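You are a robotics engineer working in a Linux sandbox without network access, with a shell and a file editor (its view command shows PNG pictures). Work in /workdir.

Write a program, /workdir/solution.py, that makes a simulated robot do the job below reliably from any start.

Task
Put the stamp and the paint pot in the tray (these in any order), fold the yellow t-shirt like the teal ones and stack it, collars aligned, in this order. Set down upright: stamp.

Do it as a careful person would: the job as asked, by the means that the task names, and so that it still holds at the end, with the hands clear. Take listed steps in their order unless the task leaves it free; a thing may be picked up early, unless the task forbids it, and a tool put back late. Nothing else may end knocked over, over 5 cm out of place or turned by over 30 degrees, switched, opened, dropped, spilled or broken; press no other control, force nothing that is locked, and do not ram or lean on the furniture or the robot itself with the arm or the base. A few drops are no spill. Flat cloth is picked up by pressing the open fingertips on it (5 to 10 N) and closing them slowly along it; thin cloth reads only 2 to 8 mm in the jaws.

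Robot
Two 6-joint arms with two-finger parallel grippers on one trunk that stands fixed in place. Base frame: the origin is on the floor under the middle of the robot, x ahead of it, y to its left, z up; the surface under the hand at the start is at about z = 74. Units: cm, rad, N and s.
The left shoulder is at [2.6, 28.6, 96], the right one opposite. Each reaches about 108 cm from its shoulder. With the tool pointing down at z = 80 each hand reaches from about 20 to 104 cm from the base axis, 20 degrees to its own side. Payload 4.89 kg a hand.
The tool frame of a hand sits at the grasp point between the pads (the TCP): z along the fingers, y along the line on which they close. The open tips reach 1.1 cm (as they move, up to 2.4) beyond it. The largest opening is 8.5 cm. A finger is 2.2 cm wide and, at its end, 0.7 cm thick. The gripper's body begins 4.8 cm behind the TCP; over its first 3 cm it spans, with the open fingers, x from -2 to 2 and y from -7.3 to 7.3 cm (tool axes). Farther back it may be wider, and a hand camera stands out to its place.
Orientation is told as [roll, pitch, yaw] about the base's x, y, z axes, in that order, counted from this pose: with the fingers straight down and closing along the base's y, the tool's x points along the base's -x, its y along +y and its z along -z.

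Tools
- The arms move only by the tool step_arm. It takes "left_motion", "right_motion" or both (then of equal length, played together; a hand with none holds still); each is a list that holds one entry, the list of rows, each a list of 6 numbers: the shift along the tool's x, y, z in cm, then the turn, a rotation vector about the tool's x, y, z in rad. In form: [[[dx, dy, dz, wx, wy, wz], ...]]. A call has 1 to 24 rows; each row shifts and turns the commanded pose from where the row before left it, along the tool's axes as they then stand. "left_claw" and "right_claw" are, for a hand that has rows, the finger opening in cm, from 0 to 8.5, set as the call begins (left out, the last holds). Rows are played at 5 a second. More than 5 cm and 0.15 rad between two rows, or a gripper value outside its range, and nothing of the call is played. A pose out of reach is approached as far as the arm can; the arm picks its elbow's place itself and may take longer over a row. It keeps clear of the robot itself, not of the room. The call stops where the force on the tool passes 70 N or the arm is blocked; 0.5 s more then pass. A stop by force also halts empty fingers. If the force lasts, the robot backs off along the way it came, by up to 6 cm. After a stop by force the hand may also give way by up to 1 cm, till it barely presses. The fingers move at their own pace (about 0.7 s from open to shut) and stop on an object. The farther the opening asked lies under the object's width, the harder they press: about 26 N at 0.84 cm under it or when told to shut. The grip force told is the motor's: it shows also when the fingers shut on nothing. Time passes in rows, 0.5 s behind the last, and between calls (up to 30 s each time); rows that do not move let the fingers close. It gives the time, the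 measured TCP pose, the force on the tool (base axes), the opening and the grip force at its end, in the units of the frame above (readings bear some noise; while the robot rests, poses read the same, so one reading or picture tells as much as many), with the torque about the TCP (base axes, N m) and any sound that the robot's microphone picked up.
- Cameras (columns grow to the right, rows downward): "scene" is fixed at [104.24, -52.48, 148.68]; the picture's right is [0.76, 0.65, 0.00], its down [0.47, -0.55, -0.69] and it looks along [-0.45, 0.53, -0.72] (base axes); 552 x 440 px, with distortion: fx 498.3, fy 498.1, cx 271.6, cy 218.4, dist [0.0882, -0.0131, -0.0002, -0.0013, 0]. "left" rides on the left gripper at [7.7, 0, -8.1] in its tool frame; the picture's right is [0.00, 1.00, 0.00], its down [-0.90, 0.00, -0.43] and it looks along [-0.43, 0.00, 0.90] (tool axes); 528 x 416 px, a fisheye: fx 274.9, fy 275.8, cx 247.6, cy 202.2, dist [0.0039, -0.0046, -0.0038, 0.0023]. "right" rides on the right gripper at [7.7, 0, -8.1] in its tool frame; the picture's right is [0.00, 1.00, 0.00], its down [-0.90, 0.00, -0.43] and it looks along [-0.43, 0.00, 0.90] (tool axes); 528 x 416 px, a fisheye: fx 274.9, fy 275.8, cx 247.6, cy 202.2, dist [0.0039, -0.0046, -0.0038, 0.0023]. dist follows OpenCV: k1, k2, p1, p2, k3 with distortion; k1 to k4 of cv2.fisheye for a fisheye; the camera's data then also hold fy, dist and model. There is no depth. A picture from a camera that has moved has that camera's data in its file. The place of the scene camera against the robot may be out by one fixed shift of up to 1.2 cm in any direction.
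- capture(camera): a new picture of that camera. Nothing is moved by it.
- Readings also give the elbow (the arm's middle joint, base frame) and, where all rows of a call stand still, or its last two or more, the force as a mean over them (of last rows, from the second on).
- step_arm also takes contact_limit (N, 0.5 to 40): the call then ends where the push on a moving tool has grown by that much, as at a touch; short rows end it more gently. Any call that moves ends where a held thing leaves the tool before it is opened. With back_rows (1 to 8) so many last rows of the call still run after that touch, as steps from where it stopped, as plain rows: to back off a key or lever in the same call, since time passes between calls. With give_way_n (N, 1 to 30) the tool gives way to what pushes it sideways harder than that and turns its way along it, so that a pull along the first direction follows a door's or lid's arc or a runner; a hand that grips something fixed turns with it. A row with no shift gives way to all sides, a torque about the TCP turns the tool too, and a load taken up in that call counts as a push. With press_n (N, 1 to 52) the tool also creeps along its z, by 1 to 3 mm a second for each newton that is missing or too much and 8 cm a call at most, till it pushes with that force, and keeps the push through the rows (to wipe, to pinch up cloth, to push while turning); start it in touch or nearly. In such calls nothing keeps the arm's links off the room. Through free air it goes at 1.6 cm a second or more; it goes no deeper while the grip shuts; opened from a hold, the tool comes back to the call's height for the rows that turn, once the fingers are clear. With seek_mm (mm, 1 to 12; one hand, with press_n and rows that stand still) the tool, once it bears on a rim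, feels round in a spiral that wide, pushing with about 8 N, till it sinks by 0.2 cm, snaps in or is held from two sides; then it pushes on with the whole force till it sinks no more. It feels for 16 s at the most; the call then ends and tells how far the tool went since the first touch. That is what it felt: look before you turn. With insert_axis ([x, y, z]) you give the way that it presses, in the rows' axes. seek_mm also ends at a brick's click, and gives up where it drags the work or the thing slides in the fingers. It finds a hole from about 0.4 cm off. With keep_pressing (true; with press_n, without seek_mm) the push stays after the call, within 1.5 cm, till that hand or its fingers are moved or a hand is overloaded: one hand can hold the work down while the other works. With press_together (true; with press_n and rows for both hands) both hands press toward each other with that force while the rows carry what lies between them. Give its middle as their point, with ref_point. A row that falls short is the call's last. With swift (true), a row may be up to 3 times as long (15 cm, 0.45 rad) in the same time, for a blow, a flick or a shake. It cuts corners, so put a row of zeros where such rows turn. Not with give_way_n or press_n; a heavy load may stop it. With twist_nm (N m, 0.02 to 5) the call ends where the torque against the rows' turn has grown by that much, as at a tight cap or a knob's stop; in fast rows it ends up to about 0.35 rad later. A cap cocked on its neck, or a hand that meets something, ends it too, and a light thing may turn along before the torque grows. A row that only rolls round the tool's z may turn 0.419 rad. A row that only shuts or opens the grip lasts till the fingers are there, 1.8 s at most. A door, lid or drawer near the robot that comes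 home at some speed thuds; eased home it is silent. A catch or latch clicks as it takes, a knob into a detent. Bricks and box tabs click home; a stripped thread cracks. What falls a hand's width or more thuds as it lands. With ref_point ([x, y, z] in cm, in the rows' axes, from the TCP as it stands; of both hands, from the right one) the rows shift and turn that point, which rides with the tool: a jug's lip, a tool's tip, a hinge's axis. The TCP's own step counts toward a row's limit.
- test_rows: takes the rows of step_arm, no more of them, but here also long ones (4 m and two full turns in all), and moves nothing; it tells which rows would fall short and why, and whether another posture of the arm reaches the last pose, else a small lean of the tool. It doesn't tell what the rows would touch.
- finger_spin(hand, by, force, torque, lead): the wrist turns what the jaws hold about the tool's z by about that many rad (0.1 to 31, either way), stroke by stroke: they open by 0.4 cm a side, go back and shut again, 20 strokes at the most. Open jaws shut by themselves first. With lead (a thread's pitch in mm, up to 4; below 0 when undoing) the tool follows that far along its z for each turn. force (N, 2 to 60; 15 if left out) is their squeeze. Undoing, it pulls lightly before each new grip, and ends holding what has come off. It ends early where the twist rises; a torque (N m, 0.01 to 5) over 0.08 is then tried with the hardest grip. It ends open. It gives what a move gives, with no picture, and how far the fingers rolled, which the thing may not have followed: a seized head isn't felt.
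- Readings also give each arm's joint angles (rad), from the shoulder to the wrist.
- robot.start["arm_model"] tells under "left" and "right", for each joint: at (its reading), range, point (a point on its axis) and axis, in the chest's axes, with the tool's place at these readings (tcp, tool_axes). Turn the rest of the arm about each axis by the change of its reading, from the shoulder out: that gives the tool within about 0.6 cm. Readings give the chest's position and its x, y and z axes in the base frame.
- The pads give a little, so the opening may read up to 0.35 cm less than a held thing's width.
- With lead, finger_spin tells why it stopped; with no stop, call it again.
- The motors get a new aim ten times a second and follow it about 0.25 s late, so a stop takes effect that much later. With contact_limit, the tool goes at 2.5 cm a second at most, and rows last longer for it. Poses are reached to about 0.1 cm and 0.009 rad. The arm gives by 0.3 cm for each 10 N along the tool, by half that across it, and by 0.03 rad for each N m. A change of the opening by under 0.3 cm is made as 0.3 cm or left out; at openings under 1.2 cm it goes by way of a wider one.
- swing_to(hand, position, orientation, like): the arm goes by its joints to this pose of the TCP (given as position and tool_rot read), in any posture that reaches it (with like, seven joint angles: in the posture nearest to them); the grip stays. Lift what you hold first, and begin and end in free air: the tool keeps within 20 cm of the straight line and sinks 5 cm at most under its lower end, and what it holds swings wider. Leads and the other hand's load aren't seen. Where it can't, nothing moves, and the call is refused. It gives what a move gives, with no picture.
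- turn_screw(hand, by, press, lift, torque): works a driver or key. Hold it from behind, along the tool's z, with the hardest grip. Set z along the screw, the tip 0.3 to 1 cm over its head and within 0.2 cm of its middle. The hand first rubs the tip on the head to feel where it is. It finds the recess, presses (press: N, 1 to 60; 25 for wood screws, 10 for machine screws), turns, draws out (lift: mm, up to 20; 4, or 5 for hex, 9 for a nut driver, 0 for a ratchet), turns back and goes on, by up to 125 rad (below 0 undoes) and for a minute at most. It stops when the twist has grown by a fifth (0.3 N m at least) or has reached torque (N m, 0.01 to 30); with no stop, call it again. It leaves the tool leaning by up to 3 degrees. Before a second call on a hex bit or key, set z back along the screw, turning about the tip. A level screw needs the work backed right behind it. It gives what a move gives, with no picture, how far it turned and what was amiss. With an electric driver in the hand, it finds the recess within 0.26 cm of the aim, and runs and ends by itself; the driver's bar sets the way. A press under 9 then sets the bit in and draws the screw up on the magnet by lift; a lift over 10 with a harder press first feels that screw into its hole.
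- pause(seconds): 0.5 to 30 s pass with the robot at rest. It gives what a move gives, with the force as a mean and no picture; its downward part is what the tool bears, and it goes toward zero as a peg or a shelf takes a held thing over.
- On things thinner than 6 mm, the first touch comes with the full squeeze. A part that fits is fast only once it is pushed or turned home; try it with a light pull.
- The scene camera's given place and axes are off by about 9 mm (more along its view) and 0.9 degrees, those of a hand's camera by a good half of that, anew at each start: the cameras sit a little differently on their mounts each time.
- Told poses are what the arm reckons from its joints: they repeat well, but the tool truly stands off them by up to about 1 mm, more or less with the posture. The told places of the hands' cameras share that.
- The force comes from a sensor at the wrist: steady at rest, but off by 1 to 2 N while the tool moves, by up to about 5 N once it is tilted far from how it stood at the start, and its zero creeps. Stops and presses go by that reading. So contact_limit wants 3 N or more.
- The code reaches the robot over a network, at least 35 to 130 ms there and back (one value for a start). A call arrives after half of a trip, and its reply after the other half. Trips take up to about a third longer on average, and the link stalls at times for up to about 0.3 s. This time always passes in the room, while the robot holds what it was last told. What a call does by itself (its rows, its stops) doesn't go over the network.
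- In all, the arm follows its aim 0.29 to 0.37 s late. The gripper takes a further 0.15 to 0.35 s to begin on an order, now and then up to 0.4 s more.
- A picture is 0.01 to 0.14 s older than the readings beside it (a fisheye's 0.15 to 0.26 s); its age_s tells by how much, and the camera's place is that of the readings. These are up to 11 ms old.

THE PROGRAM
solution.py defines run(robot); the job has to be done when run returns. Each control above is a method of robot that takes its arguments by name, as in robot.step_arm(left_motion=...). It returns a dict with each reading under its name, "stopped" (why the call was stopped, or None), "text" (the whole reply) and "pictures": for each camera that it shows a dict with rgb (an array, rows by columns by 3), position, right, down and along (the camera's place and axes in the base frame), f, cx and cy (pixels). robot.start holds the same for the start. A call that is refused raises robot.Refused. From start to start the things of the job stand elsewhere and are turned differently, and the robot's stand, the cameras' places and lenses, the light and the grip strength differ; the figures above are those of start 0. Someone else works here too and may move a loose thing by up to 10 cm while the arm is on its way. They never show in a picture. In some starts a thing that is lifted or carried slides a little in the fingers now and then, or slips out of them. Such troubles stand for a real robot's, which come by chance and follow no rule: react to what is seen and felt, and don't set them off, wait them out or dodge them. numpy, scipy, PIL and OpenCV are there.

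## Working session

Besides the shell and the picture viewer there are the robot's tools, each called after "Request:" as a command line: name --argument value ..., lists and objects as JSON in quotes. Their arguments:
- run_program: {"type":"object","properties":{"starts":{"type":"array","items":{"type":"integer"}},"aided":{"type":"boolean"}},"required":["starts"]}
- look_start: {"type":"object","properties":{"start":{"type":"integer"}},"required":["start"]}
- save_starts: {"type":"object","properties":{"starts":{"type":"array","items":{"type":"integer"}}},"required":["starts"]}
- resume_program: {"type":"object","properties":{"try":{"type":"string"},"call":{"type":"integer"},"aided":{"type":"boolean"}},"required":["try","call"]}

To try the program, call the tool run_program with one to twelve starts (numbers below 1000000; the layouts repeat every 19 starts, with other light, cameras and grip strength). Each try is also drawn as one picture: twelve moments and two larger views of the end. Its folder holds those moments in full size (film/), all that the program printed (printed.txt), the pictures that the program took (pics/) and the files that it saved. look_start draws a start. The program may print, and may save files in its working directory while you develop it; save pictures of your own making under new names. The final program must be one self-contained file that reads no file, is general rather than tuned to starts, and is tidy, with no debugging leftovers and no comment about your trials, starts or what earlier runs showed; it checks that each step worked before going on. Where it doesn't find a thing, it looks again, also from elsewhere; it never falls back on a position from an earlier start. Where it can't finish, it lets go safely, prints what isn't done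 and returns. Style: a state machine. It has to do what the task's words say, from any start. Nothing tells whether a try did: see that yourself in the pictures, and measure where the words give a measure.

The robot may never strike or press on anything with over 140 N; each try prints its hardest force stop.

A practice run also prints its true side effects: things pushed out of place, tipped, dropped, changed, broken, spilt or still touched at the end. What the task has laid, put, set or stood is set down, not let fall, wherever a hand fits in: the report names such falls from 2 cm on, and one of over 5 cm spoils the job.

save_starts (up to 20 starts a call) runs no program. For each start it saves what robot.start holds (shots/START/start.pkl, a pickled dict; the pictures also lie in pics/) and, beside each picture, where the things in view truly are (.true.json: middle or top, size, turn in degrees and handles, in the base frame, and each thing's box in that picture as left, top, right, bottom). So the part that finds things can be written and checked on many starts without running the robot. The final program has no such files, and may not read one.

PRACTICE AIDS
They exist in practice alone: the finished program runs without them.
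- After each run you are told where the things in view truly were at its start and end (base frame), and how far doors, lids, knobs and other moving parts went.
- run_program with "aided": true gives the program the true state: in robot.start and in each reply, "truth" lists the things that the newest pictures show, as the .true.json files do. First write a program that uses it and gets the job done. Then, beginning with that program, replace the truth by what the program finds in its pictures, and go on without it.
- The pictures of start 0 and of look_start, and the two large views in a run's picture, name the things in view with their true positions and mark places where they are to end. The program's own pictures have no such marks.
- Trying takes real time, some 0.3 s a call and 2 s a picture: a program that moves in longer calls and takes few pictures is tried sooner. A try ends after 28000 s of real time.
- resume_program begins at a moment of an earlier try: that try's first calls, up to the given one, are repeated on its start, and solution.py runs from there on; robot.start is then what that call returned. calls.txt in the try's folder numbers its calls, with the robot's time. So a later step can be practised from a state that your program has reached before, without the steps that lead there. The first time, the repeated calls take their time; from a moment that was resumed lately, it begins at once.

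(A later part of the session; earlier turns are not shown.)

```bash
cd /workdir && cat src/3_things.py
```

```text
# ---------------------------------------------------------------- finding the rigid things

# An item is a body of revolution: convex parts, each given as (height, radius) rings.
Item = namedtuple("Item", "name parts radius grip_height grip_width")
STAMP = Item("stamp", (((0.4, 2.6), (1.7, 2.6)), ((1.7, 0.9), (3.0, 0.9)),
                       ((2.9, 0.9), (4.0, 1.55), (5.6, 1.55), (6.3, 1.1))), 2.6, 4.4, 3.0)
POT = Item("paint pot", (((0, 2.2), (5.5, 2.2)),), 2.2, 3.8, 4.4)
Sighting = namedtuple("Sighting", "place lying match")  # lying: bearing from foot to top, or None
TRAY_FLOOR, TRAY_RIM = TABLE + 0.4, TABLE + 2.2


def table_grid(table, step=0.25):
    return Grid(table.corners().min(0), table.corners().max(0), step)


def whole(view, grid, mask, z):
    """Whether the picture shows the mask with a margin all round."""
    return view.sees(grid, z)[grid.smooth(mask, cv2.MORPH_DILATE, 1.0)].all()


def find_tray(view, table):
    grid, z = table_grid(table), TRAY_RIM - 0.6
    pale = view.plan("grey", grid, z) | view.plan("wood", grid, z) | view.plan("red", grid, z)
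    pale &= table.outside(view.ground(view.pixels(at(grid.xy, z)), TABLE)) < -0.7
    for blob in blobs(grid.smooth(pale, cv2.MORPH_CLOSE, 0.75)):
        if pale[blob].mean() < 0.6:
            continue
        blob = largest(grid.smooth(blob, cv2.MORPH_OPEN, 2.9))
        if blob.sum() * grid.step ** 2 < 120 or not whole(view, grid, blob, z):
            return None
        box = Box.around(grid.xy[blob])
        if box.size[1] > box.size[0]:
            box = Box.around(grid.xy[blob], box.angle - np.sign(box.angle) * np.pi / 2)
        return box if blob.sum() * grid.step ** 2 > 0.85 * box.size.prod() else None
    return None


def print_cells(view, grid, z, cloth):
    """The cells of a shirt's flower print."""
    marks = view.plan("red", grid, z) | view.plan("white", grid, z)
    return marks & (grid.depth(cloth) > 0.8)


def find_pile(view, table, z):
    """The teal pile as a box whose first axis points to the collars, away from the print."""
    grid = table_grid(table)
    pile = largest(grid.smooth(view.plan("teal", grid, z), cv2.MORPH_OPEN, 0.5))
    flowers = print_cells(view, grid, z, pile)
    if pile.sum() * grid.step ** 2 < 300 or not flowers.any() or not whole(view, grid, pile, z):
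        return None
    return Box.around(grid.xy[pile], bearing(grid.xy[pile].mean(0) - grid.xy[flowers].mean(0)))


def item_rings(item, place, lying):
    """The outline points of each part of an item that stands at a place, or lies with its grip there."""
    angles = np.linspace(0, 2 * np.pi, 20, endpoint=False)
    if lying is None:
        foot, axes = at(place, TABLE), np.eye(3)
    else:
        axes = turn(lying * UP) @ turn([0, np.pi / 2, 0])
        foot = at(place, TABLE + item.radius) - item.grip_height * axes[:, 2]
    return [foot + np.concatenate([at(radius * direction(angles).T, height) for height, radius in part]) @ axes.T
            for part in item.parts]


def fit_item(view, item, blob, hidden):
    """The pose, standing or lying, whose silhouette matches a blob of the picture best."""
    middle = np.argwhere(blob).mean(0)[::-1]
    half = int(1.3 * np.sqrt(blob.sum())) + 4
    zoom = 60.0 / half
    crop = np.array([[zoom, 0, 60 - zoom * middle[0]], [0, zoom, 60 - zoom * middle[1]]])
    blob, hidden = (cv2.warpAffine(m.astype(np.float32), crop, (120, 120)) for m in (blob, hidden))

    def mismatch(pose):
        shape = np.zeros((120, 120), np.uint8)
        for points in item_rings(item, pose[:2], pose[2] / 3 if len(pose) > 2 else None):
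            hull = cv2.convexHull(np.round(16 * (view.pixels(points) * zoom + crop[:, 2])).astype(np.int32))
            cv2.fillConvexPoly(shape, hull, 1, shift=4)
        return 1 - (shape * blob).sum() / np.maximum(shape * (1 - hidden), blob).sum()

    def refine(pose):
        simplex = np.vstack([pose, pose + 0.8 * np.eye(len(pose))])
        return minimize(mismatch, pose, method="Nelder-Mead", options=dict(initial_simplex=simplex, xatol=0.05))

    centre = view.ground(middle, TABLE + 2.6)
    stands = refine(centre)
    starts = [np.r_[centre + 1.5 * direction(angle), 3 * angle] for angle in np.arange(0, 6.2, np.pi / 6)]
    lies = refine(min(starts, key=mismatch))
    if lies.fun > stands.fun - 0.04:
        return Sighting(stands.x, None, 1 - stands.fun)
    place, lying = lies.x[:2], lies.x[2] / 3
    if item is POT:  # its silhouette is the same from both ends, but the lid is the paler one
        along = np.linspace(-3.3, 1.2, 10)[None, :, None] * direction(lying)
        light = view.sample(view.colour, at(place + along, TABLE + 2 * item.radius))[0, :, 2]
        if light[:3].mean() > light[-3:].mean():
            place, lying = place + (5.5 - 2 * item.grip_height) * direction(lying), lying + np.pi
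    return Sighting(place, wrap(lying), 1 - lies.fun)


def find_item(view, item, table, tray):
    """The best sighting of the stamp anywhere on the table, or of the pot outside the tray."""
    pixels = np.indices(view.clear.shape)[::-1].transpose(1, 2, 0)
    hidden = view.mask("yellow") | view.mask("teal")
    hidden = cv2.dilate(np.any([hidden, *blobs(hidden)], axis=0).astype(np.uint8), np.ones((3, 3), np.uint8)) > 0
    hidden |= (view.clear == 0) | (table.outside(view.ground(pixels, TABLE)) > -0.7)
    if item is STAMP:
        shown = view.mask("wood")
    else:
        hidden |= view.mask("wood") | (tray.outside(view.ground(pixels, TRAY_RIM - 1)) < 1.0)
        shown = ~view.mask("table") & (view.colour[..., 2] > -0.9)
    shown = cv2.morphologyEx((shown & ~hidden).astype(np.uint8), cv2.MORPH_OPEN, np.ones((3, 3), np.uint8))
    sightings = []
    for blob in blobs(shown):
        middle = view.ground(np.argwhere(blob).mean(0)[::-1], TABLE + 3)
        area = blob.sum() * (length(at(middle, TABLE + 3) - view.place) / view.focus[0]) ** 2
        if 11 < area < 50 and (item is STAMP or view.mask("white")[blob].mean() > 0.15):
            sightings.append(fit_item(view, item, blob, hidden & ~blob))
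    best = max(sightings, key=lambda sighting: sighting.match, default=None)
    return best if best and best.match > (0.58 if item is STAMP else 0.68) else None


def find_stowed_pot(view, tray):
    """The place of the pot in the tray, by the round edge of its lid or else by its red label."""
    grid = Grid(tray.origin - 12, tray.origin + 12, 0.15)
    inside = tray.outside(grid.xy) < -2.0
    light = view.sample(view.colour, at(grid.xy, TABLE + 5.9))[..., 2]
    slopes = np.gradient(light, grid.step)
    ring = direction(np.linspace(0, 2 * np.pi, 32, endpoint=False)).T
    falls = [np.roll(-(way[0] * slopes[0] + way[1] * slopes[1]), np.round(-POT.radius * way / grid.step).astype(int),
                     (0, 1)) for way in ring]
    roundness = np.tanh(np.array(falls) / 0.15).mean(0) * inside
    if roundness.max() > 0.72:
        return grid.xy[np.unravel_index(roundness.argmax(), roundness.shape)]
    beside_stamp = grid.smooth(grid.smooth(view.plan("wood", grid, TABLE + 2), cv2.MORPH_OPEN, 0.6), cv2.MORPH_DILATE, 2)
    label = grid.xy[view.plan("red", grid, TABLE + 2) & (tray.outside(grid.xy) < -0.5) & ~beside_stamp]
    return label.mean(0) if len(label) * grid.step ** 2 > 0.6 else None
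```

```bash
cd /workdir && cat src/4_shirt.py
```

```text
# ---------------------------------------------------------------- recognising the shirt

# The flat shirt seen from its back, as (distance from the collar, distance from the middle line).
HALF_OUTLINE = np.array([(1.2, 0), (0, 5.7), (5.2, 17.2), (12.5, 25), (19.5, 20), (18.5, 16.9), (47.3, 17.2)])
OUTLINE = np.vstack([HALF_OUTLINE, HALF_OUTLINE[:0:-1] * (1, -1)])
SHIRT_LENGTH = HALF_OUTLINE[-1, 0]
PRINT = np.array([16.0, 0.0])
FOLDED = np.array([24.2, 21.5])  # such a shirt as it lies on the pile
WAIST = np.arange(29, 43, 2.0)  # stations at which only the body's sides show
# Its four tips in their order round it, two of the sleeves and two of the hem, and the way out at each.
TIPS = np.array([(12.5, 25), (12.5, -25), (47.3, -17.2), (47.3, 17.2)])
TIP_WAYS = np.array([(0.1, 1), (0.1, -1), (0.707, -0.707), (0.707, 0.707)])
# Laid out from BY_HEM (the tips in the left and the right hand), the shirt is flat and face down.
# From any other two tips it takes so many more lays, since the arms cannot cross.
BY_HEM, BY_SLEEVES = (3, 2), (0, 1)
LAYS_TO_GO = {BY_HEM: 0, BY_SLEEVES: 1, (0, 2): 2, (3, 1): 2, (1, 2): 3, (2, 1): 3, (0, 3): 3, (3, 0): 3,
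              (2, 0): 4, (1, 3): 4, (1, 0): 5, (2, 3): 5}
Grip = namedtuple("Grip", "place inward")  # a place to pinch, and the way from there into the cloth


class Cloth:
    """The yellow shirt as one picture shows it on the level plane at z."""

    def __init__(self, view, table, z):
        self.grid = grid = Grid(table.corners().min(0) - (6, 0), table.corners().max(0), 0.2)
        self.seen = view.sees(grid, z)
        yellow = grid.smooth(view.plan("yellow", grid, z), cv2.MORPH_OPEN, 0.4)
        self.mask = largest(grid.smooth(yellow, cv2.MORPH_CLOSE, 0.6))
        self.points = grid.xy[self.mask]
        self.area = len(self.points) * grid.step ** 2
        self.depth = grid.depth(self.mask)
        self.on_table = table.outside(grid.xy) < -1.6
        self.print = grid.xy[print_cells(view, grid, z, self.mask)]
        self.face_up = len(self.print) * grid.step ** 2 > 10
        self.whole = not (grid.smooth(self.mask, cv2.MORPH_DILATE, 0.8) & self.on_table & ~self.seen).any()

    def grip(self, merit, inset=1.3):
        """The place on the table, far enough within the outline, that has the highest merit."""
        places = self.grid.xy[(self.depth >= inset) & self.on_table]
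        merits = merit(places) if len(places) else np.array([-np.inf])
        if merits.max() == -np.inf:
            return None
        place = places[merits > merits.max() - 0.15].mean(0)
        return Grip(place, unit(self.points[length(self.points - place) < 5].mean(0) - place))

    def corner(self, near, outward, inset=1.3):
        """The grip that lies farthest outward within a hand's width of a point."""
        return self.grip(lambda p: np.where(length(p - near) < 7, p @ outward, -np.inf), inset)

    def sides(self, frame, stations):
        """The right and the left edge at stations along a frame's axis."""
        local = frame.local(self.points)
        bands = [local[np.abs(local[:, 0] - station) < 0.6, 1] for station in stations]
        if min(map(len, bands)) == 0:
            raise Setback("the shirt does not lie as expected")
        return np.array([(band.min(), band.max()) for band in bands])

    def body_frame(self, stations):
        """The frame of a shirt that lies hem away: along its middle line, counted from the collar."""
        frame = Frame((self.points[:, 0].max() - SHIRT_LENGTH, self.points[:, 1].mean()), 0.0)
        for _ in range(2):
            slope, offset = np.polyfit(stations, self.sides(frame, stations).mean(1), 1)
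            frame = self.from_hem(Frame(frame.world((0, offset)), frame.angle + np.arctan(slope)))
        return frame

    def from_hem(self, frame):
        """The frame, shifted along its axis to begin a shirt's length before the hem."""
        hem = np.percentile(frame.local(self.points)[:, 0], 98) + 0.4
        return Frame(frame.world((hem - SHIRT_LENGTH, 0)), frame.angle)

    def lies_flat(self):
        """Whether a shirt that lies hem away has its full width and length, and both sleeves out."""
        frame = self.body_frame(WAIST)
        widths = np.diff(self.sides(frame, WAIST))
        along, across = frame.local(self.points).T
        armpits = [along[(side * across > 19) & (along < 32)].max(initial=-9) for side in (1, -1)]
        print("   flat", widths.min().round(1), widths.max().round(1), np.round(armpits, 1), np.degrees(frame.angle).round())
        return widths.min() > 31.5 and widths.max() < 36.5 and min(armpits) > 14 and np.mean(armpits) < 22.5

    def flaps(self, frame, start, end, crease, slant):
        """By hand, grips on what sticks out beyond the creases in a stretch of the shirt that is too wide."""
        along, across = frame.local(self.points).T
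        across = across[(along > start) & (along < end)]
        if len(across) == 0:
            raise Setback("the shirt does not lie as expected")

        def merit(side, places):
            local = frame.local(places)
            return np.where((local[:, 0] > start) & (local[:, 0] < end), local @ (slant, side), -np.inf)

        wide = [hand for hand in HANDS if (SIDE[hand] * across).max() > crease + 1.2 and np.ptp(across) > 2 * crease + 2.4]
        return {hand: grip for hand in wide if (grip := self.grip(partial(merit, SIDE[hand]), 1.15))}

    def packet(self, near):
        """The box of the folded shirt, squared to its sides and its fold, and how far these stray from it."""
        stations = np.arange(-8, 8.1, 1.0)
        frame = Box.around(self.points, near)
        for _ in range(2):
            fold = self.sides(Frame(frame.origin, frame.angle + np.pi / 2), stations)[:, 1]
            slopes = np.polyfit(stations, np.c_[self.sides(frame, stations), fold], 1)[0]
            frame = Frame(frame.origin, frame.angle + slopes.mean())
        sides = self.sides(frame, np.arange(-10, 8.1, 1.0))
        fold = -self.sides(Frame(frame.origin, frame.angle + np.pi / 2), stations)[:, 1]
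        low = np.array([np.median(fold), np.median(sides[:, 0])])
        high = np.array([np.percentile(frame.local(self.points)[:, 0], 99.5), np.median(sides[:, 1])])
        box = Box(frame.world((low + high) / 2), frame.angle, high - low)
        dent = np.abs(np.r_[fold - low[0], sides[:, 0] - low[1], sides[:, 1] - high[1]]).max()
        return box, max(box.outside(self.points).max(), 0.6 * dent)


def spaced(polygon, step):
    """Points round a polygon, its corners among them."""
    edges = zip(polygon, np.roll(polygon, -1, axis=0))
    return np.vstack([np.linspace(a, b, max(1, round(length(b - a) / step)), endpoint=False) for a, b in edges])


class Drape:
    """The shirt, doubled along the line between two held points of its outline and laid out in a frame."""

    RIM = spaced(OUTLINE, 1.5)

    def __init__(self, left, right, frame):
        self.held, self.frame = np.array([left, right]), frame
        self.crease = Frame((left + right) / 2, bearing(right - left) - np.pi / 2)

    def place(self, points):
        local = self.crease.local(points)
        return self.frame.world(np.stack([np.abs(local[..., 0]), local[..., 1]], -1))

    def halves(self):
        local = self.crease.local(self.RIM)
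        return [self.frame.world(np.c_[np.maximum(sign * local[:, 0], 0), local[:, 1]]) for sign in (1, -1)]

    def overlap(self, point):
        """How far within the other half a point of the shirt comes to lie; below zero if it is clear of it."""
        opposite = self.crease.world(self.crease.local(point) * (-1, 1))
        return cv2.pointPolygonTest(OUTLINE.astype(np.float32), tuple(map(float, opposite)), True)

    def right_way_up(self, cloth, tips):
        """This drape or its twin with the other face up: as the print tells, or else the tips that were held."""
        shows_print = (self.frame.local(cloth.print)[:, 0] > 3).sum() * cloth.grid.step ** 2 > 1.0
        if tips is not None and not shows_print and self.overlap(PRINT) > -3:
            keep = self.held[:, 1] @ TIPS[list(tips), 1] > 0
        else:
            keep = shows_print == (self.crease.local(PRINT)[0] < 0)
        return self if keep else Drape(*self.held * (1, -1), self.frame)

    def held_tips(self):
        """For each tip by which the shirt was held, or nearly so, the number of that hand."""
        distances = length(TIPS[:, None] - self.held)
        return {tip: row.argmin() for tip, row in enumerate(distances) if row.min() < (11.5 if tip in BY_SLEEVES else 7.5)}

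    def grips(self, cloth):
        """Grips on the tips that lie on the table with no other cloth."""
        found = {tip: cloth.corner(self.place(self.held[hand]), np.array([-0.5, 1.74 * hand - 0.87]) @ self.frame.axes)
                 for tip, hand in self.held_tips().items()}
        for tip, (point, way) in enumerate(zip(TIPS, TIP_WAYS)):
            if tip in found or self.overlap(point - 1.5 * way) > -1.0:
                continue
            place = self.place(point)
            outward = unit(self.place(point + way) - place)
            grip = cloth.corner(place, outward)
            if grip is None or any(length(grip.place - other.place) < 9 for other in found.values() if other):
                continue
            overhangs = tip in BY_SLEEVES and not cloth.grid.read(cloth.on_table, grip.place + outward)
            if overhangs or cloth.grid.read(cloth.depth, grip.place + 2.5 * outward) < 0.5:
                found[tip] = grip
        return {tip: grip for tip, grip in found.items() if grip}


def recognise(cloth, left, right):
    """The drape that best explains the cloth laid down from these two places, and how well it does."""
    middle = (left + right) / 2
    grid = Grid(middle - (58, 42), middle + (10, 42), 0.7)
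    usable = cloth.grid.read(cloth.seen & cloth.on_table, grid.xy)
    shown = cloth.grid.read(cloth.mask, grid.xy) & usable

    def drape(pair, shift):
        return Drape(*pair, Frame(middle + (2, 0) + shift[:2], bearing(right - left) - np.pi / 2 + shift[2] / 30))

    def mismatch(shift, pair):
        model = drape(pair, shift)
        shape = grid.fill(*model.halves()) & usable
        astray = max(0, length(model.place(PRINT) - cloth.print.mean(0)) - 6) if len(cloth.print) > 50 else 0
        return 1 - np.count_nonzero(shape & shown) / max(1, np.count_nonzero(shape | shown)) + 0.01 * astray

    holds = spaced(OUTLINE, 3.5)
    pairs = [(a, b) for a in holds for b in holds
             if a[1] + b[1] >= 0 and -5 < length(a - b) - length(left - right) < 8]
    pairs.sort(key=lambda pair: mismatch(np.zeros(3), pair))
    simplex = np.vstack([np.zeros(3), 1.5 * np.eye(3)])
    fits = [(minimize(mismatch, np.zeros(3), (pair,), "Nelder-Mead",
                      options=dict(initial_simplex=simplex, maxfev=50)), pair) for pair in pairs[:36]]
    if not fits:
        raise Setback("the shirt was not held by two far points")
    fit, pair = min(fits, key=lambda entry: entry[0].fun)
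    return drape(pair, fit.x), 1 - fit.fun
```

```bash
cd /workdir && cat src/5_arms.py
```

```text
# ---------------------------------------------------------------- moving the arms

Pose = namedtuple("Pose", "point axes")
OPEN = 8.5
CLEAR = TABLE + 15  # empty hands travel at least this high
CAMERA = np.array([7.7, 0.0, -8.1])
FINGERTIPS = 2.2  # how far the nearly shut fingers reach beyond the TCP


def tool_axes(heading=0.0, lean=0.0, tilt=0.0):
    """Fingers that lean toward the heading, tilt to its left, and close across it."""
    return turn(heading * UP) @ turn([tilt, 0, 0]) @ turn([0, -lean, 0]) @ FINGERS_DOWN


def heading_of(axes):
    return bearing(axes[:, 1]) - np.pi / 2


def shoulder(hand):
    return np.array([6.0, 42.0 * SIDE[hand], 96.0])


def outward(hand, point):
    """The bearing in which a lean gains the most reach."""
    return bearing(point[:2] - shoulder(hand)[:2]) + 0.15 * SIDE[hand]


def farthest(hand, y):
    """The largest x at which a hand can work on the table at this y."""
    return shoulder(hand)[0] + np.sqrt(max(0.0, 102.5 ** 2 - (y - shoulder(hand)[1]) ** 2))


def reaches(hand, point, axes):
    """Whether upper arm and forearm span the way to the first wrist joint of this pose."""
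    wrist = point - 24.2 * axes[:, 2] - shoulder(hand)
    forward = at(direction(bearing(wrist) + SIDE[hand] * np.arcsin(min(1.0, 13.4 / length(wrist[:2])))), 0)
    joint = wrist - 10.0 * unit(np.cross(axes[:, 2], np.cross(UP, forward)))
    return np.hypot(joint @ forward, joint[2]) < 80.6


def within_reach(hand, point, axes):
    """The pose at this point, tipped outward from these axes as far as the reach needs."""
    point = np.asarray(point, float)
    pivot = at(direction(outward(hand, point) - np.pi / 2), 0)
    for tip in np.arange(0, 1.4, 0.03):
        if reaches(hand, point, turn(tip * pivot) @ axes):
            return Pose(point, turn(tip * pivot) @ axes)
    raise Setback(f"{point.round()} is out of the {hand} hand's reach")


def free_pose(hand, point, heading=0.0, lean=0.0):
    return within_reach(hand, point, tool_axes(heading, lean))


def level_pose(hand, point, heading, lean=0.0):
    """A pose whose fingers close level, as near the heading as the reach allows; None if there is none."""
    for share in np.linspace(0, 1, 6):
        for more in np.arange(lean, 0.45 + 0.2 * share, 0.03):
            axes = tool_axes(heading + share * (outward(hand, point) - heading), more)
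            if reaches(hand, point, axes):
                return Pose(point, axes)
    return None


def easy_heading(hand, heading):
    """Of the two headings that close along the same line, the one that suits this arm."""
    return wrap(heading + 0.4 * SIDE[hand], np.pi) - 0.4 * SIDE[hand]


def lookout(hand, centre, radius, height):
    """The pose nearest to overhead from which the camera sees a disc of the table past the fingers."""
    offsets = [(back, aside) for back in range(0, 52, 3) for aside in range(0, 52, 3)]
    for back, aside in sorted(offsets, key=lambda offset: np.hypot(*offset)):
        near, far = np.arctan2([back - radius, back + radius], height)
        axes = tool_axes(0.0, (near + far) / 2 - 0.12)
        point = at(centre + np.array([-back, SIDE[hand] * aside]), TABLE + height) - axes @ CAMERA
        if far - near < 0.8 and reaches(hand, point, axes):
            return Pose(point, axes)
    raise Setback(f"the {hand} camera cannot be brought over {np.round(centre)}")


def arc(start, end, height, count=6):
    """Points of a half ellipse from start (left out) to end."""
    angles = np.linspace(0, np.pi, count + 1)[1:, None]
    return start + (end - start) * (1 - np.cos(angles)) / 2 + height * np.sin(angles) * UP


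def crossing(places):
    """The hand whose place is nearer the robot, its distance from the other's arm, and that arm's bearing."""
    near, far = sorted(HANDS, key=lambda hand: places[hand][0])
    arm = Frame(places[far], bearing(places[far] - shoulder(far)[:2]))
    return near, SIDE[near] * arm.local(places[near])[1], arm.angle


def can_hold(places):
    """Whether both hands can pinch at their places, the nearer one clear of the other's arm."""
    return (crossing(places)[1] > 7 and length(places["left"] - places["right"]) > 20
            and all(place[0] < farthest(hand, place[1]) + 0.5 for hand, place in places.items()))


def fingertips_at(point, axes):
    return Pose(point - FINGERTIPS * axes[:, 2], axes)


def side_hold(hand, frame, place, height, lean=0.65, tilt=0.55):
    """The pose, slanted forward and inward, that has the fingertips at a place of a frame."""
    return fingertips_at(at(frame.world(place), TABLE + height), tool_axes(frame.angle, lean, -SIDE[hand] * tilt))


class Arms:
    """Both arms, moved along poses of the base frame."""

    def __init__(self, robot):
        self.robot, self.reading = robot, robot.start
        self.aim = {hand: self.pose(hand) for hand in HANDS}
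        self.opening = {hand: self.gap(hand) for hand in HANDS}

    def pose(self, hand):
        axes = Rotation.from_euler("xyz", self.reading[hand + "_tool_rot"]).as_matrix() @ FINGERS_DOWN
        return Pose(np.array(self.reading[hand + "_position"], float), axes)

    def gap(self, hand):
        return self.reading[hand + "_finger_gap"]

    def holds(self, hand):
        return self.opening[hand] == 0 and self.gap(hand) > 0.08

    def pinches(self, hand):
        return self.holds(hand) and self.gap(hand) < 1.4

    def picture(self, hand):
        return self.robot.capture(camera=hand)["pictures"][hand]

    def move(self, ways, opening=None, step=4.7, rest=0, **options):
        """Move hands together through their lists of poses; a bare point keeps the hand's axes.
        `opening` is for all of these hands or a dict by hand. Tells whether a contact limit ended it."""
        paths = {hand: [self.aim[hand]] for hand in ways}
        for leg in range(max(map(len, ways.values()))):
            legs = {}
            for hand, way in ways.items():
                start = paths[hand][-1]
                goal = way[leg] if leg < len(way) else start
                goal = goal if isinstance(goal, Pose) else Pose(np.asarray(goal, float), start.axes)
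                legs[hand] = start, goal.point - start.point, Rotation.from_matrix(start.axes.T @ goal.axes).as_rotvec()
            count = int(np.ceil(max(max(length(shift) / step, length(spin) / 0.14) for _, shift, spin in legs.values())
                                - 0.01))
            for hand, (start, shift, spin) in legs.items():
                paths[hand] += [Pose(start.point + shift * i / count, start.axes @ turn(spin * i / count))
                                for i in range(1, count + 1)]
        for path in paths.values():
            path += [path[-1]] * max(rest, len(path) == 1)
        if opening is not None:
            self.opening.update(opening if isinstance(opening, dict) else dict.fromkeys(ways, opening))
        rows = len(next(iter(paths.values()))) - 1
        return any(self.play({hand: path[i:i + 25] for hand, path in paths.items()}, options)
                   for i in range(0, rows, 24))

    def play(self, paths, options):
        orders = {}
        for hand, path in paths.items():
            rows = [[*(a.axes.T @ (b.point - a.point)), *Rotation.from_matrix(a.axes.T @ b.axes).as_rotvec()]
                    for a, b in zip(path, path[1:])]
            orders[hand + "_motion"] = [np.array(rows).tolist()]
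            orders[hand + "_claw"] = float(np.clip(self.opening[hand], 0, OPEN))
        self.reading = self.robot.step_arm(**orders, **options)
        stopped = self.reading["stopped"]
        short = [hand for hand, path in paths.items() if length(self.pose(hand).point - path[-1].point) > 1.5]
        for hand, path in paths.items():
            self.aim[hand] = self.pose(hand) if stopped or short or "press_n" in options else path[-1]
        if stopped and "contact_limit" not in options:
            raise Setback(f"a move was stopped: {stopped}")
        if short and not stopped and "press_n" not in options:
            raise Setback(f"the {short[0]} hand fell short of its goal")
        return bool(stopped)

    def stay(self, hands, opening=None, rows=1, **options):
        return self.move({hand: [self.aim[hand]] for hand in hands}, opening, rest=rows, **options)

    def overhead(self, hand, *goals):
        """A way for an empty hand: up out of the things, across, and down to its goals."""
        way = []
        for point, axes in (self.aim[hand], goals[0]):
            back = -axes[:, 2] / max(0.5, -axes[2, 2]) if axes[:2, 2] @ (point - shoulder(hand))[:2] > 0 else UP
            way.append(within_reach(hand, point + back * (CLEAR - point[2]), axes) if point[2] < CLEAR else Pose(point, axes))
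        return way + list(goals)
```

```bash
cd /workdir && sed -n 1,390p src/6_job.py
```

```text
# ---------------------------------------------------------------- the job

CLOTH_LEVEL = TABLE + 0.5
PILE_TOP = TABLE + 4.2
PINCH_HEIGHT = 2.9  # the TCP above the surface when the open fingertips near it
ROOM = 30.0  # to spread the shirt, pile and tray should be this far from its middle line
SHOULDER = 8.0  # how far from the middle line the folded strip is taken
HOLD = 16.7  # how far from its fold the folded shirt is carried
# The way of the fingertips (forward, up) that lifts the folded shirt, and the one that unrolls it on the pile.
LIFT = ((-3, 10), (-8, 17), (-12, 24))
UNROLL = ((-20.3, 24), (-18.3, 20), (-12.3, 15), (-6.3, 11), (0, 8), (-0.8, 6.5), (-1.3, 6.2))
Errand = namedtuple("Errand", "item sighting slot obstacles")


class Job:
    """The state machine. Each state is a method that does one step, checks it and names the next state."""

    # state: (how often it may be entered, where to go on after a setback in it, and where once it is given up)
    STATES = {
        "survey": (3, "survey", "done"),
        "check_tray": (16, "check_tray", "done"),
        "put_away": (16, "check_tray", "done"),
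        "make_room": (32, "shift_shirt", "return_tray"),
        "shift_shirt": (10, "make_room", "return_tray"),
        "gather": (12, "make_room", "return_tray"),
        "inspect": (48, "make_room", "return_tray"),
        "lay_again": (36, "make_room", "return_tray"),
        "fold_sides": (60, "make_room", "return_tray"),
        "fold_half": (8, "make_room", "return_tray"),
        "check_packet": (24, "make_room", "return_tray"),
        "fetch_pile": (12, "fetch_pile", "return_tray"),
        "stack": (10, "check_packet", "return_tray"),
        "check_stack": (12, "check_packet", "return_tray"),
        "return_tray": (10, "return_tray", "return_pile"),
        "return_pile": (14, "return_pile", "check_tray"),
    }

    def __init__(self, robot):
        self.robot, self.arms = robot, Arms(robot)
        self.visits = Counter()
        self.mounts = {hand: np.zeros(6) for hand in HANDS}
        self.table_colours = dict.fromkeys(HANDS)
        self.table = self.tray = self.pile = self.edge = None
        self.middle = 0.0  # the y about which the hands work
        self.tray_home = self.pile_home = None  # where these stood, while they are pushed aside
        self.errand = None
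        self.tips = self.grips = self.laid_from = None  # of the last lay, or the next
        self.body = self.packet = None  # the frame of the flat shirt, and the box of the folded one
        self.side_folds = 0
        self.stowed, self.stacked, self.shirt_left = [], False, False

    def run(self, state="survey"):
        while state != "done":
            limit, fallback, last_resort = self.STATES[state]
            self.visits[state] += 1
            if self.visits[state] > limit:
                print(f"Giving up '{state}' after {limit} attempts.")
                state = last_resort
                continue
            try:
                state = self.enter(state)
            except (Setback, self.robot.Refused) as trouble:
                print(f"{state}: {trouble}")
                self.let_go()
                state = fallback
        self.let_go()
        undone = [f"the {item.name} is not in the tray" for item in (STAMP, POT) if item.name not in self.stowed]
        undone += ["the yellow t-shirt is not folded and stacked neatly"] * (not self.stacked)
        undone += ["the tray is not back in its place"] * (self.tray_home is not None)
        undone += ["the pile is not back in its place"] * (self.pile_home is not None)
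        print("Not done: " + "; ".join(undone) if undone else "Done.")

    def enter(self, state):
        return getattr(self, state)()

    def let_go(self):
        """Set down whatever the hands hold, open them and take them up and apart."""
        highest_first = sorted(HANDS, key=lambda hand: -self.arms.aim[hand].point[2])
        for step in (self.lower_cloth, *(partial(self.set_down, hand) for hand in highest_first)):
            try:
                step()
            except (Setback, self.robot.Refused) as trouble:
                print(f"letting go: {trouble}")

    def lower_cloth(self):
        """Raise hanging cloth clear of the table's edge, and lower it into the lane."""
        arms = self.arms
        hands = [hand for hand in HANDS if arms.pinches(hand) and arms.aim[hand].point[2] > PILE_TOP + 4]
        if not hands:
            return
        ways = {}
        for hand in hands:
            x, y, _ = arms.aim[hand].point
            end = self.middle + 12 * SIDE[hand] * (len(hands) - 1)
            points = (min(x, self.edge + 12), y, TABLE + 58), (self.edge + 13, end, TABLE + 56), (self.edge + 26, end, CLEAR)
            ways[hand] = [free_pose(hand, point) for point in points]
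        for hand in set(HANDS) - set(hands):
            arms.move({hand: arms.overhead(hand, self.parking(hand, arms.aim[OTHER[hand]].point[1]))}, 5.0)
        arms.move(ways)

    def set_down(self, hand):
        arms = self.arms
        if arms.holds(hand):
            arms.move({hand: [at(arms.aim[hand].point, TABLE + PINCH_HEIGHT)]}, contact_limit=5)
        if arms.opening[hand] == 0:
            arms.stay([hand], min(OPEN, arms.gap(hand) + 3))
        arms.move({hand: arms.overhead(hand, self.parking(hand, arms.aim[OTHER[hand]].point[1]))})

    # ------------------------------------------------------------ looking

    def view(self, hand):
        view = View(self.arms.picture(hand), self.mounts[hand], self.table_colours[hand])
        self.table_colours[hand] = view.table_colour
        return view

    def parking(self, hand, y):
        """A pose that leaves the other hand room to work at this y and in the middle."""
        aside = np.clip(34 + max(SIDE[hand] * y, SIDE[hand] * self.middle), 20, 66)
        return free_pose(hand, (56, SIDE[hand] * aside, TABLE + 32))

    def travel(self, ways, opening=None, **options):
        """Take empty hands overhead to their poses; a hand that is not named gets out of the way."""
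        ways = {hand: self.arms.overhead(hand, *way) for hand, way in ways.items()}
        opening = None if opening is None else dict.fromkeys(ways, opening)
        for hand, way in list(ways.items()):
            other = OTHER[hand]
            if other not in ways and not self.arms.holds(other):
                ways[other] = self.arms.overhead(other, self.parking(other, way[-1].point[1]))[:2]
        return self.arms.move(ways, opening, **options)

    def look(self, hand, centre, radius=14.0, height=42.0):
        pose = lookout(hand, np.asarray(centre, float), radius, height)
        if self.arms.opening[hand] < OPEN and self.arms.aim[hand].point[2] < TABLE + 7:
            self.arms.move({hand: self.arms.overhead(hand, pose)[:1]})
        self.travel({hand: [pose]}, OPEN, rest=2)
        self.arms.aim[hand] = self.arms.pose(hand)
        return self.view(hand)

    def views_of(self, centre, radius=14.0, height=42.0):
        """Views of a place: from overhead first, then wider ones from both sides."""
        centre = np.asarray(centre, float)
        near = "left" if centre[1] > 0 else "right"
        yield self.look(near, centre, radius, height)
        yield self.look(near, centre + (0, 14 * SIDE[near]), 26, 54)
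        if not self.arms.holds(OTHER[near]):
            yield self.look(OTHER[near], centre + (0, -14 * SIDE[near]), 26, 54)

    def seek(self, name, finder, views):
        for view in views:
            found = finder(view)
            if found is not None:
                return found
        raise Setback(f"the {name} is not seen")

    def see_tray(self):
        self.tray = self.seek("tray", lambda view: find_tray(view, self.table), self.views_of(self.tray.origin, 18, 46))
        return self.tray

    def see_pile(self):
        seen = self.seek("pile", lambda view: find_pile(view, self.table, TABLE + 3.3),
                         self.views_of(self.pile.origin, 19, 46))
        self.pile = Box(seen.origin, seen.angle, FOLDED)
        return self.pile

    def see_cloth(self, centre, radius=26.0, height=54.0, z=CLOTH_LEVEL):
        """The whole shirt; where a picture cuts it off, the next is taken over what that one shows."""
        centre = np.asarray(centre, float)
        hand = "left" if centre[1] > 0 else "right"
        for attempt in range(4):
            cloth = Cloth(self.look(hand, centre, radius, height), self.table, z)
            if cloth.area > 150 and cloth.whole:
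                return cloth
            if cloth.area > 50:
                centre = (cloth.points.min(0) + cloth.points.max(0)) / 2
            radius, height = max(radius, 26) + 2, 54
            hand = OTHER[hand] if attempt else hand
        raise Setback("the yellow t-shirt is not seen whole")

    def survey(self):
        """Look over the table from three stands; find its outline, the camera mounts, tray and pile."""
        views = {hand: [] for hand in HANDS}
        aside = 5 * self.visits["survey"] - 5
        for x, y, z, heading in ((80, 24, 116, 1.3), (66, 28, 124, 0.0), (80, 26, 116, -1.3)):
            self.travel({hand: [free_pose(hand, (x, SIDE[hand] * (y + aside), z), SIDE[hand] * heading, 0.05)]
                         for hand in HANDS}, OPEN, rest=2)
            for hand in HANDS:
                views[hand].append(self.view(hand))
        self.table, self.mounts = calibrate(views)
        self.edge = self.table.corners()[2:, 0].mean()
        views = views["left"] + views["right"]
        self.tray = self.seek("tray", lambda view: find_tray(view, self.table), views)
        grid = table_grid(self.table, 1.0)
        teal = largest(np.any([view.plan("teal", grid, TABLE + 3) for view in views], axis=0))
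        if teal.sum() < 200:
            raise Setback("the pile is not seen")
        self.pile = Box.around(grid.xy[teal])
        self.see_pile()
        return "check_tray"

    # ------------------------------------------------------------ stamp and paint pot

    def check_tray(self):
        """See where stamp and pot are, and choose the next to be put away."""
        loose, stowed, tray = {}, {}, None
        for view in self.views_of(self.tray.origin + (4, -10), 24, 52):
            tray = tray or find_tray(view, self.table)
            for item in {STAMP, POT} - {*loose, *stowed} if tray else ():
                sighting = find_item(view, item, self.table, tray)
                if sighting and sighting.lying is None and tray.outside(sighting.place) < -2.0:
                    stowed[item] = sighting.place
                elif sighting:
                    loose[item] = sighting
                elif item is POT and (place := find_stowed_pot(view, tray)) is not None:
                    stowed[item] = place
            if len(loose) + len(stowed) == 2:
                break
        else:
            raise Setback("the tray, the stamp or the paint pot is not seen")
        self.tray, self.stowed = tray, [item.name for item in stowed]
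        if not loose:
            return "done" if self.shirt_left else "make_room"
        item = min(loose, key=lambda item: length(loose[item].place - tray.origin))
        other = POT if item is STAMP else STAMP
        other = stowed[other] if other in stowed else loose[other].place
        slots = tray.world([(sign * (tray.size[0] / 2 - 5.2), 0) for sign in (1, -1)])
        grid = table_grid(self.table, 0.7)
        tall = view.plan("yellow", grid, TABLE + 2.5) | view.plan("teal", grid, TABLE + 3)
        obstacles = np.vstack([grid.xy[tall], other + 2.6 * direction(np.arange(0, 6.2, 0.4)).T])
        self.errand = Errand(item, loose[item], max(slots, key=lambda slot: length(slot - other)), obstacles)
        return "put_away"

    def free_spot(self):
        """A clear place near the table's edge, where both hands can work."""
        spots = np.array([(self.edge + x, y) for x in (9, 13) for y in range(-20, 37, 2)], float)
        room = np.minimum(length(spots[:, None] - self.errand.obstacles).min(1), self.tray.outside(spots))
        return spots[np.argmax(np.minimum(room, 11) - 0.03 * length(spots - self.errand.sighting.place))]

    def plan_upright(self, goal, floor):
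        """A hand and its poses to take a standing item to a goal, with the fingers clear of other things."""
        item, sighting, _, obstacles = self.errand
        start, end = at(sighting.place, TABLE + item.grip_height), at(goal, floor + item.grip_height)
        plans = []
        for hand, heading, lean in product(HANDS, np.arange(-1.5, 1.6, 0.25), np.arange(0, 0.56, 0.05)):
            pick = Pose(start, tool_axes(heading, lean))
            drop = Pose(end, tool_axes(np.clip(outward(hand, goal) if lean else 0.0, heading - 1, heading + 1), lean))
            if all(reaches(hand, pose.point + lift * UP, pose.axes) for pose in (pick, drop) for lift in (0, 5)):
                fingers = sighting.place + np.outer((1, -1), pick.axes[:2, 1]) * (item.grip_width / 2 + 2)
                room = length(obstacles[:, None] - fingers).min()
                plans.append((3 * lean + 0.3 * abs(heading) + max(0, 3.5 - room) + (hand == "right"), hand, pick, drop))
        return min(plans, key=lambda plan: plan[0])[1:] if plans else None

    def plan_fallen(self):
        """A hand and its poses to stand a fallen item up, or first to lay it crosswise in a clear place."""
        item, (place, lying, _), _, obstacles = self.errand
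        spot = self.free_spot()
        hands = sorted(HANDS, key=lambda hand: length(place - shoulder(hand)[:2]))
        if abs(np.sin(lying)) > 0.6 and min(length(obstacles - place).min(), self.tray.outside(place)) > 5.5:
            slanted, righted = tool_axes(lying, -0.77), tool_axes(0.0, 0.68)
            pick = Pose(at(place, TABLE + 2.2) - 0.9 * slanted[:, 2], slanted)
            drop = Pose(at(spot, TABLE + item.grip_height) - 0.9 * righted[:, 2], righted)
            for hand in hands:
                if reaches(hand, pick.point, pick.axes):
                    return hand, pick, drop
        for hand, lean in product(hands, np.arange(0, 0.56, 0.05)):
            heading = easy_heading(hand, lying)
            pick = Pose(at(place, TABLE + 2.9), tool_axes(heading, lean))
            if reaches(hand, pick.point, pick.axes):
                return hand, pick, Pose(at(spot, TABLE + 2.9), tool_axes(np.copysign(np.pi / 2, heading), lean))
        return None

    def carry_way(self, start, goal):
        """A place to carry an item through, and how high: low wherever there is a way round things."""
        def room(points):
            return length(points[:, None] - self.errand.obstacles).min()

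        needed = min(self.errand.item.radius + 2.0, room(np.array([start, goal])) - 0.4)
        across = direction(bearing(goal - start) + np.pi / 2)
        for detour, share in product((0, 4, -4, 8, -8), (0.5, 0.15)):
            via = start + share * (goal - start) + detour * across
            if room(np.vstack([np.linspace(start, via, 12), np.linspace(via, goal, 12)])) > needed:
                return via, 3.8
        return (start + goal) / 2, 9.5

    def put_away(self):
        """Take the chosen item to its slot, or a step toward it, and set it down by touch."""
        item, sighting, slot, _ = self.errand
        arms, stands = self.arms, sighting.lying is None
        if stands:
            plan = self.plan_upright(slot, TRAY_FLOOR) or self.plan_upright(self.free_spot(), TABLE)
        else:
            plan = self.plan_fallen()
        if plan is None:
            raise Setback(f"the {item.name} is out of reach")
        hand, pick, drop = plan
        self.travel({hand: [Pose(pick.point - 10 * pick.axes[:, 2], pick.axes)]}, OPEN, rest=2)
        closer = find_item(self.view(hand), item, self.table, self.tray)
        if closer is None and stands:
            raise Setback(f"the {item.name} is no longer where it was")
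        closer = closer or sighting
        if (closer.lying is None) != stands or length(closer.place - sighting.place) > 2.5:
            self.errand = self.errand._replace(sighting=closer)
            return "put_away"
        grip = pick.point + at(closer.place - sighting.place, 0)
        arms.move({hand: [grip - 6 * pick.axes[:, 2]]}, item.grip_width + 2.6)
        arms.move({hand: [grip]}, contact_limit=6)
        early = arms.aim[hand].point - grip
        if length(early) > (1.0 if stands else 2.0):
            raise Setback(f"the fingers met something on their way to the {item.name}")
        arms.stay([hand], 0)
        if abs(arms.gap(hand) - item.grip_width + 0.15) > (0.6 if stands else 1.4):
            raise Setback(f"the {item.name} is not between the fingers")
        via, lift = self.carry_way(grip[:2], drop.point[:2])
        way = [at(place, grip[2] + early[2] + lift) for place in (grip, via, drop.point)]
        arms.move({hand: [*way[:2], Pose(way[2], drop.axes), drop.point + 3.4 * UP]}, step=2)
        if not arms.holds(hand):
            raise Setback(f"the {item.name} slipped out")
        arms.move({hand: [drop.point - (1.4 if stands else 0.4) * UP]}, contact_limit=4)
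        if stands and arms.aim[hand].point[2] > drop.point[2] + early[2] + 1.3:
            arms.move({hand: [way[2], way[1], Pose(way[0], pick.axes)]}, step=2)
            raise Setback(f"the {item.name} touched down too high")
        arms.stay([hand], item.grip_width + (2.2 if stands else 3.5))
        return "check_tray"

    # ------------------------------------------------------------ room for the shirt

    def push_tray(self, shift):
        """Slide the tray along one of its axes with the sides of both fingers."""
        tray, way = self.tray, unit(shift)
        half = tray.size[np.abs(tray.axes @ way).argmax()] / 2
        start = at(tray.origin - way * (half + 1.1), TABLE + 2.7)
        pose = level_pose("left", start, easy_heading("left", bearing(way)))
        if pose is None:
            raise Setback("the tray is out of reach")
        self.travel({"left": [Pose(start - at(2 * way, -5), pose.axes)]}, 6.0)
        if self.arms.move({"left": [start - at(2 * way, 0)]}, contact_limit=5):
            raise Setback("the fingers met something beside the tray")
        self.arms.move({"left": [start + at(shift, 0), start + at(shift - 1.5 * way, 0)]}, step=1.5)

    def push_pile(self, goal):
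        """Push the pile a stretch toward a goal with the shut fingertips, low on a side; off centre it turns too."""
        pile, shift = self.pile, goal.origin - self.pile.origin
        quarter = max((0, 1, -1), key=lambda quarter: direction(pile.angle + quarter * np.pi / 2) @ shift)
        face = Frame(pile.origin, pile.angle + quarter * np.pi / 2)
        depth, width = (pile.size[::-1] if quarter else pile.size) / 2
        slant = np.clip(wrap(bearing(shift) - face.angle), -0.45, 0.45)
        way = direction(face.angle + slant)
        offset = -depth * np.tan(slant) - 230 * wrap(goal.angle - pile.angle) / max(length(shift), 10)
        touch = face.world((-depth - 1.2, np.clip(offset, 2.5 - width, width - 2.5)))
        stroke = np.clip(way @ shift, 3, 14)
        stations = [at(touch + distance * way, TABLE + 1.25) for distance in (-2.5, stroke + 0.5)]
        hand = max(HANDS, key=lambda hand: min(farthest(hand, y) - x for x, y, _ in stations))
        heading = easy_heading(hand, bearing(way))
        axes = tool_axes(heading, 0.55 * np.cos(heading - bearing(way)))
        for station in stations:
            axes = within_reach(hand, station - at(1.5 * way, -8), axes).axes
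        start, end = (fingertips_at(station, axes).point for station in stations)
        self.travel({hand: [Pose(start + 6 * UP, axes)]}, 0.0)
        self.arms.move({hand: [start]}, contact_limit=6)
        if self.arms.aim[hand].point[2] > start[2] + 0.7:
            raise Setback("the fingers met something beside the pile")
        self.pile = Box(pile.origin + stroke * way, pile.angle, pile.size)
        self.arms.move({hand: [end, end - at(2.5 * way, -0.5)]}, step=1.5)

    def pile_in_reach(self):
        """The pile as it stands if both hands can lay the shirt on it, else as it is to be pushed for that."""
        pile = self.pile
        for way in range(50):
            x, y = pile.origin + way * direction(2.0)
            goal = Box((max(x, min(pile.origin[0], self.edge + 15)), y),
                       max(pile.angle, min(0.0, pile.angle + 0.015 * way)), pile.size)
            if reaches("left", *side_hold("left", goal, (4.0 + 1.5 * (way > 0), 8.6), 6.0)):
                return goal
        raise Setback("the pile cannot be brought within reach")

    def make_room(self):
        """Push pile and tray apart, as far as the table allows, till there is a lane for the shirt in the middle."""
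        low, high = np.sort(self.table.corners()[:, 1])[1:3]
        pile, tray = self.pile.corners()[:, 1], self.tray.corners()[:, 1]
        shift = min(pile.max() + ROOM, pile.min() - low - 2)
        if shift > 5 and pile.max() + ROOM > 12:
            pile = self.see_pile()
            self.pile_home = self.pile_home or pile
            self.push_pile(Box(pile.origin - shift * np.array([0.25, 1.0]), pile.angle, pile.size))
            self.see_pile()
            return "make_room"
        least = max(pile.max() + ROOM, self.pile_in_reach().corners()[:, 1].max() + 17)
        shift = min(max(least, 0.0) + ROOM + 2 - tray.min(), high - 3 - tray.max())
        if shift > 3:
            tray = self.see_tray()
            self.tray_home = tray.origin if self.tray_home is None else self.tray_home
```

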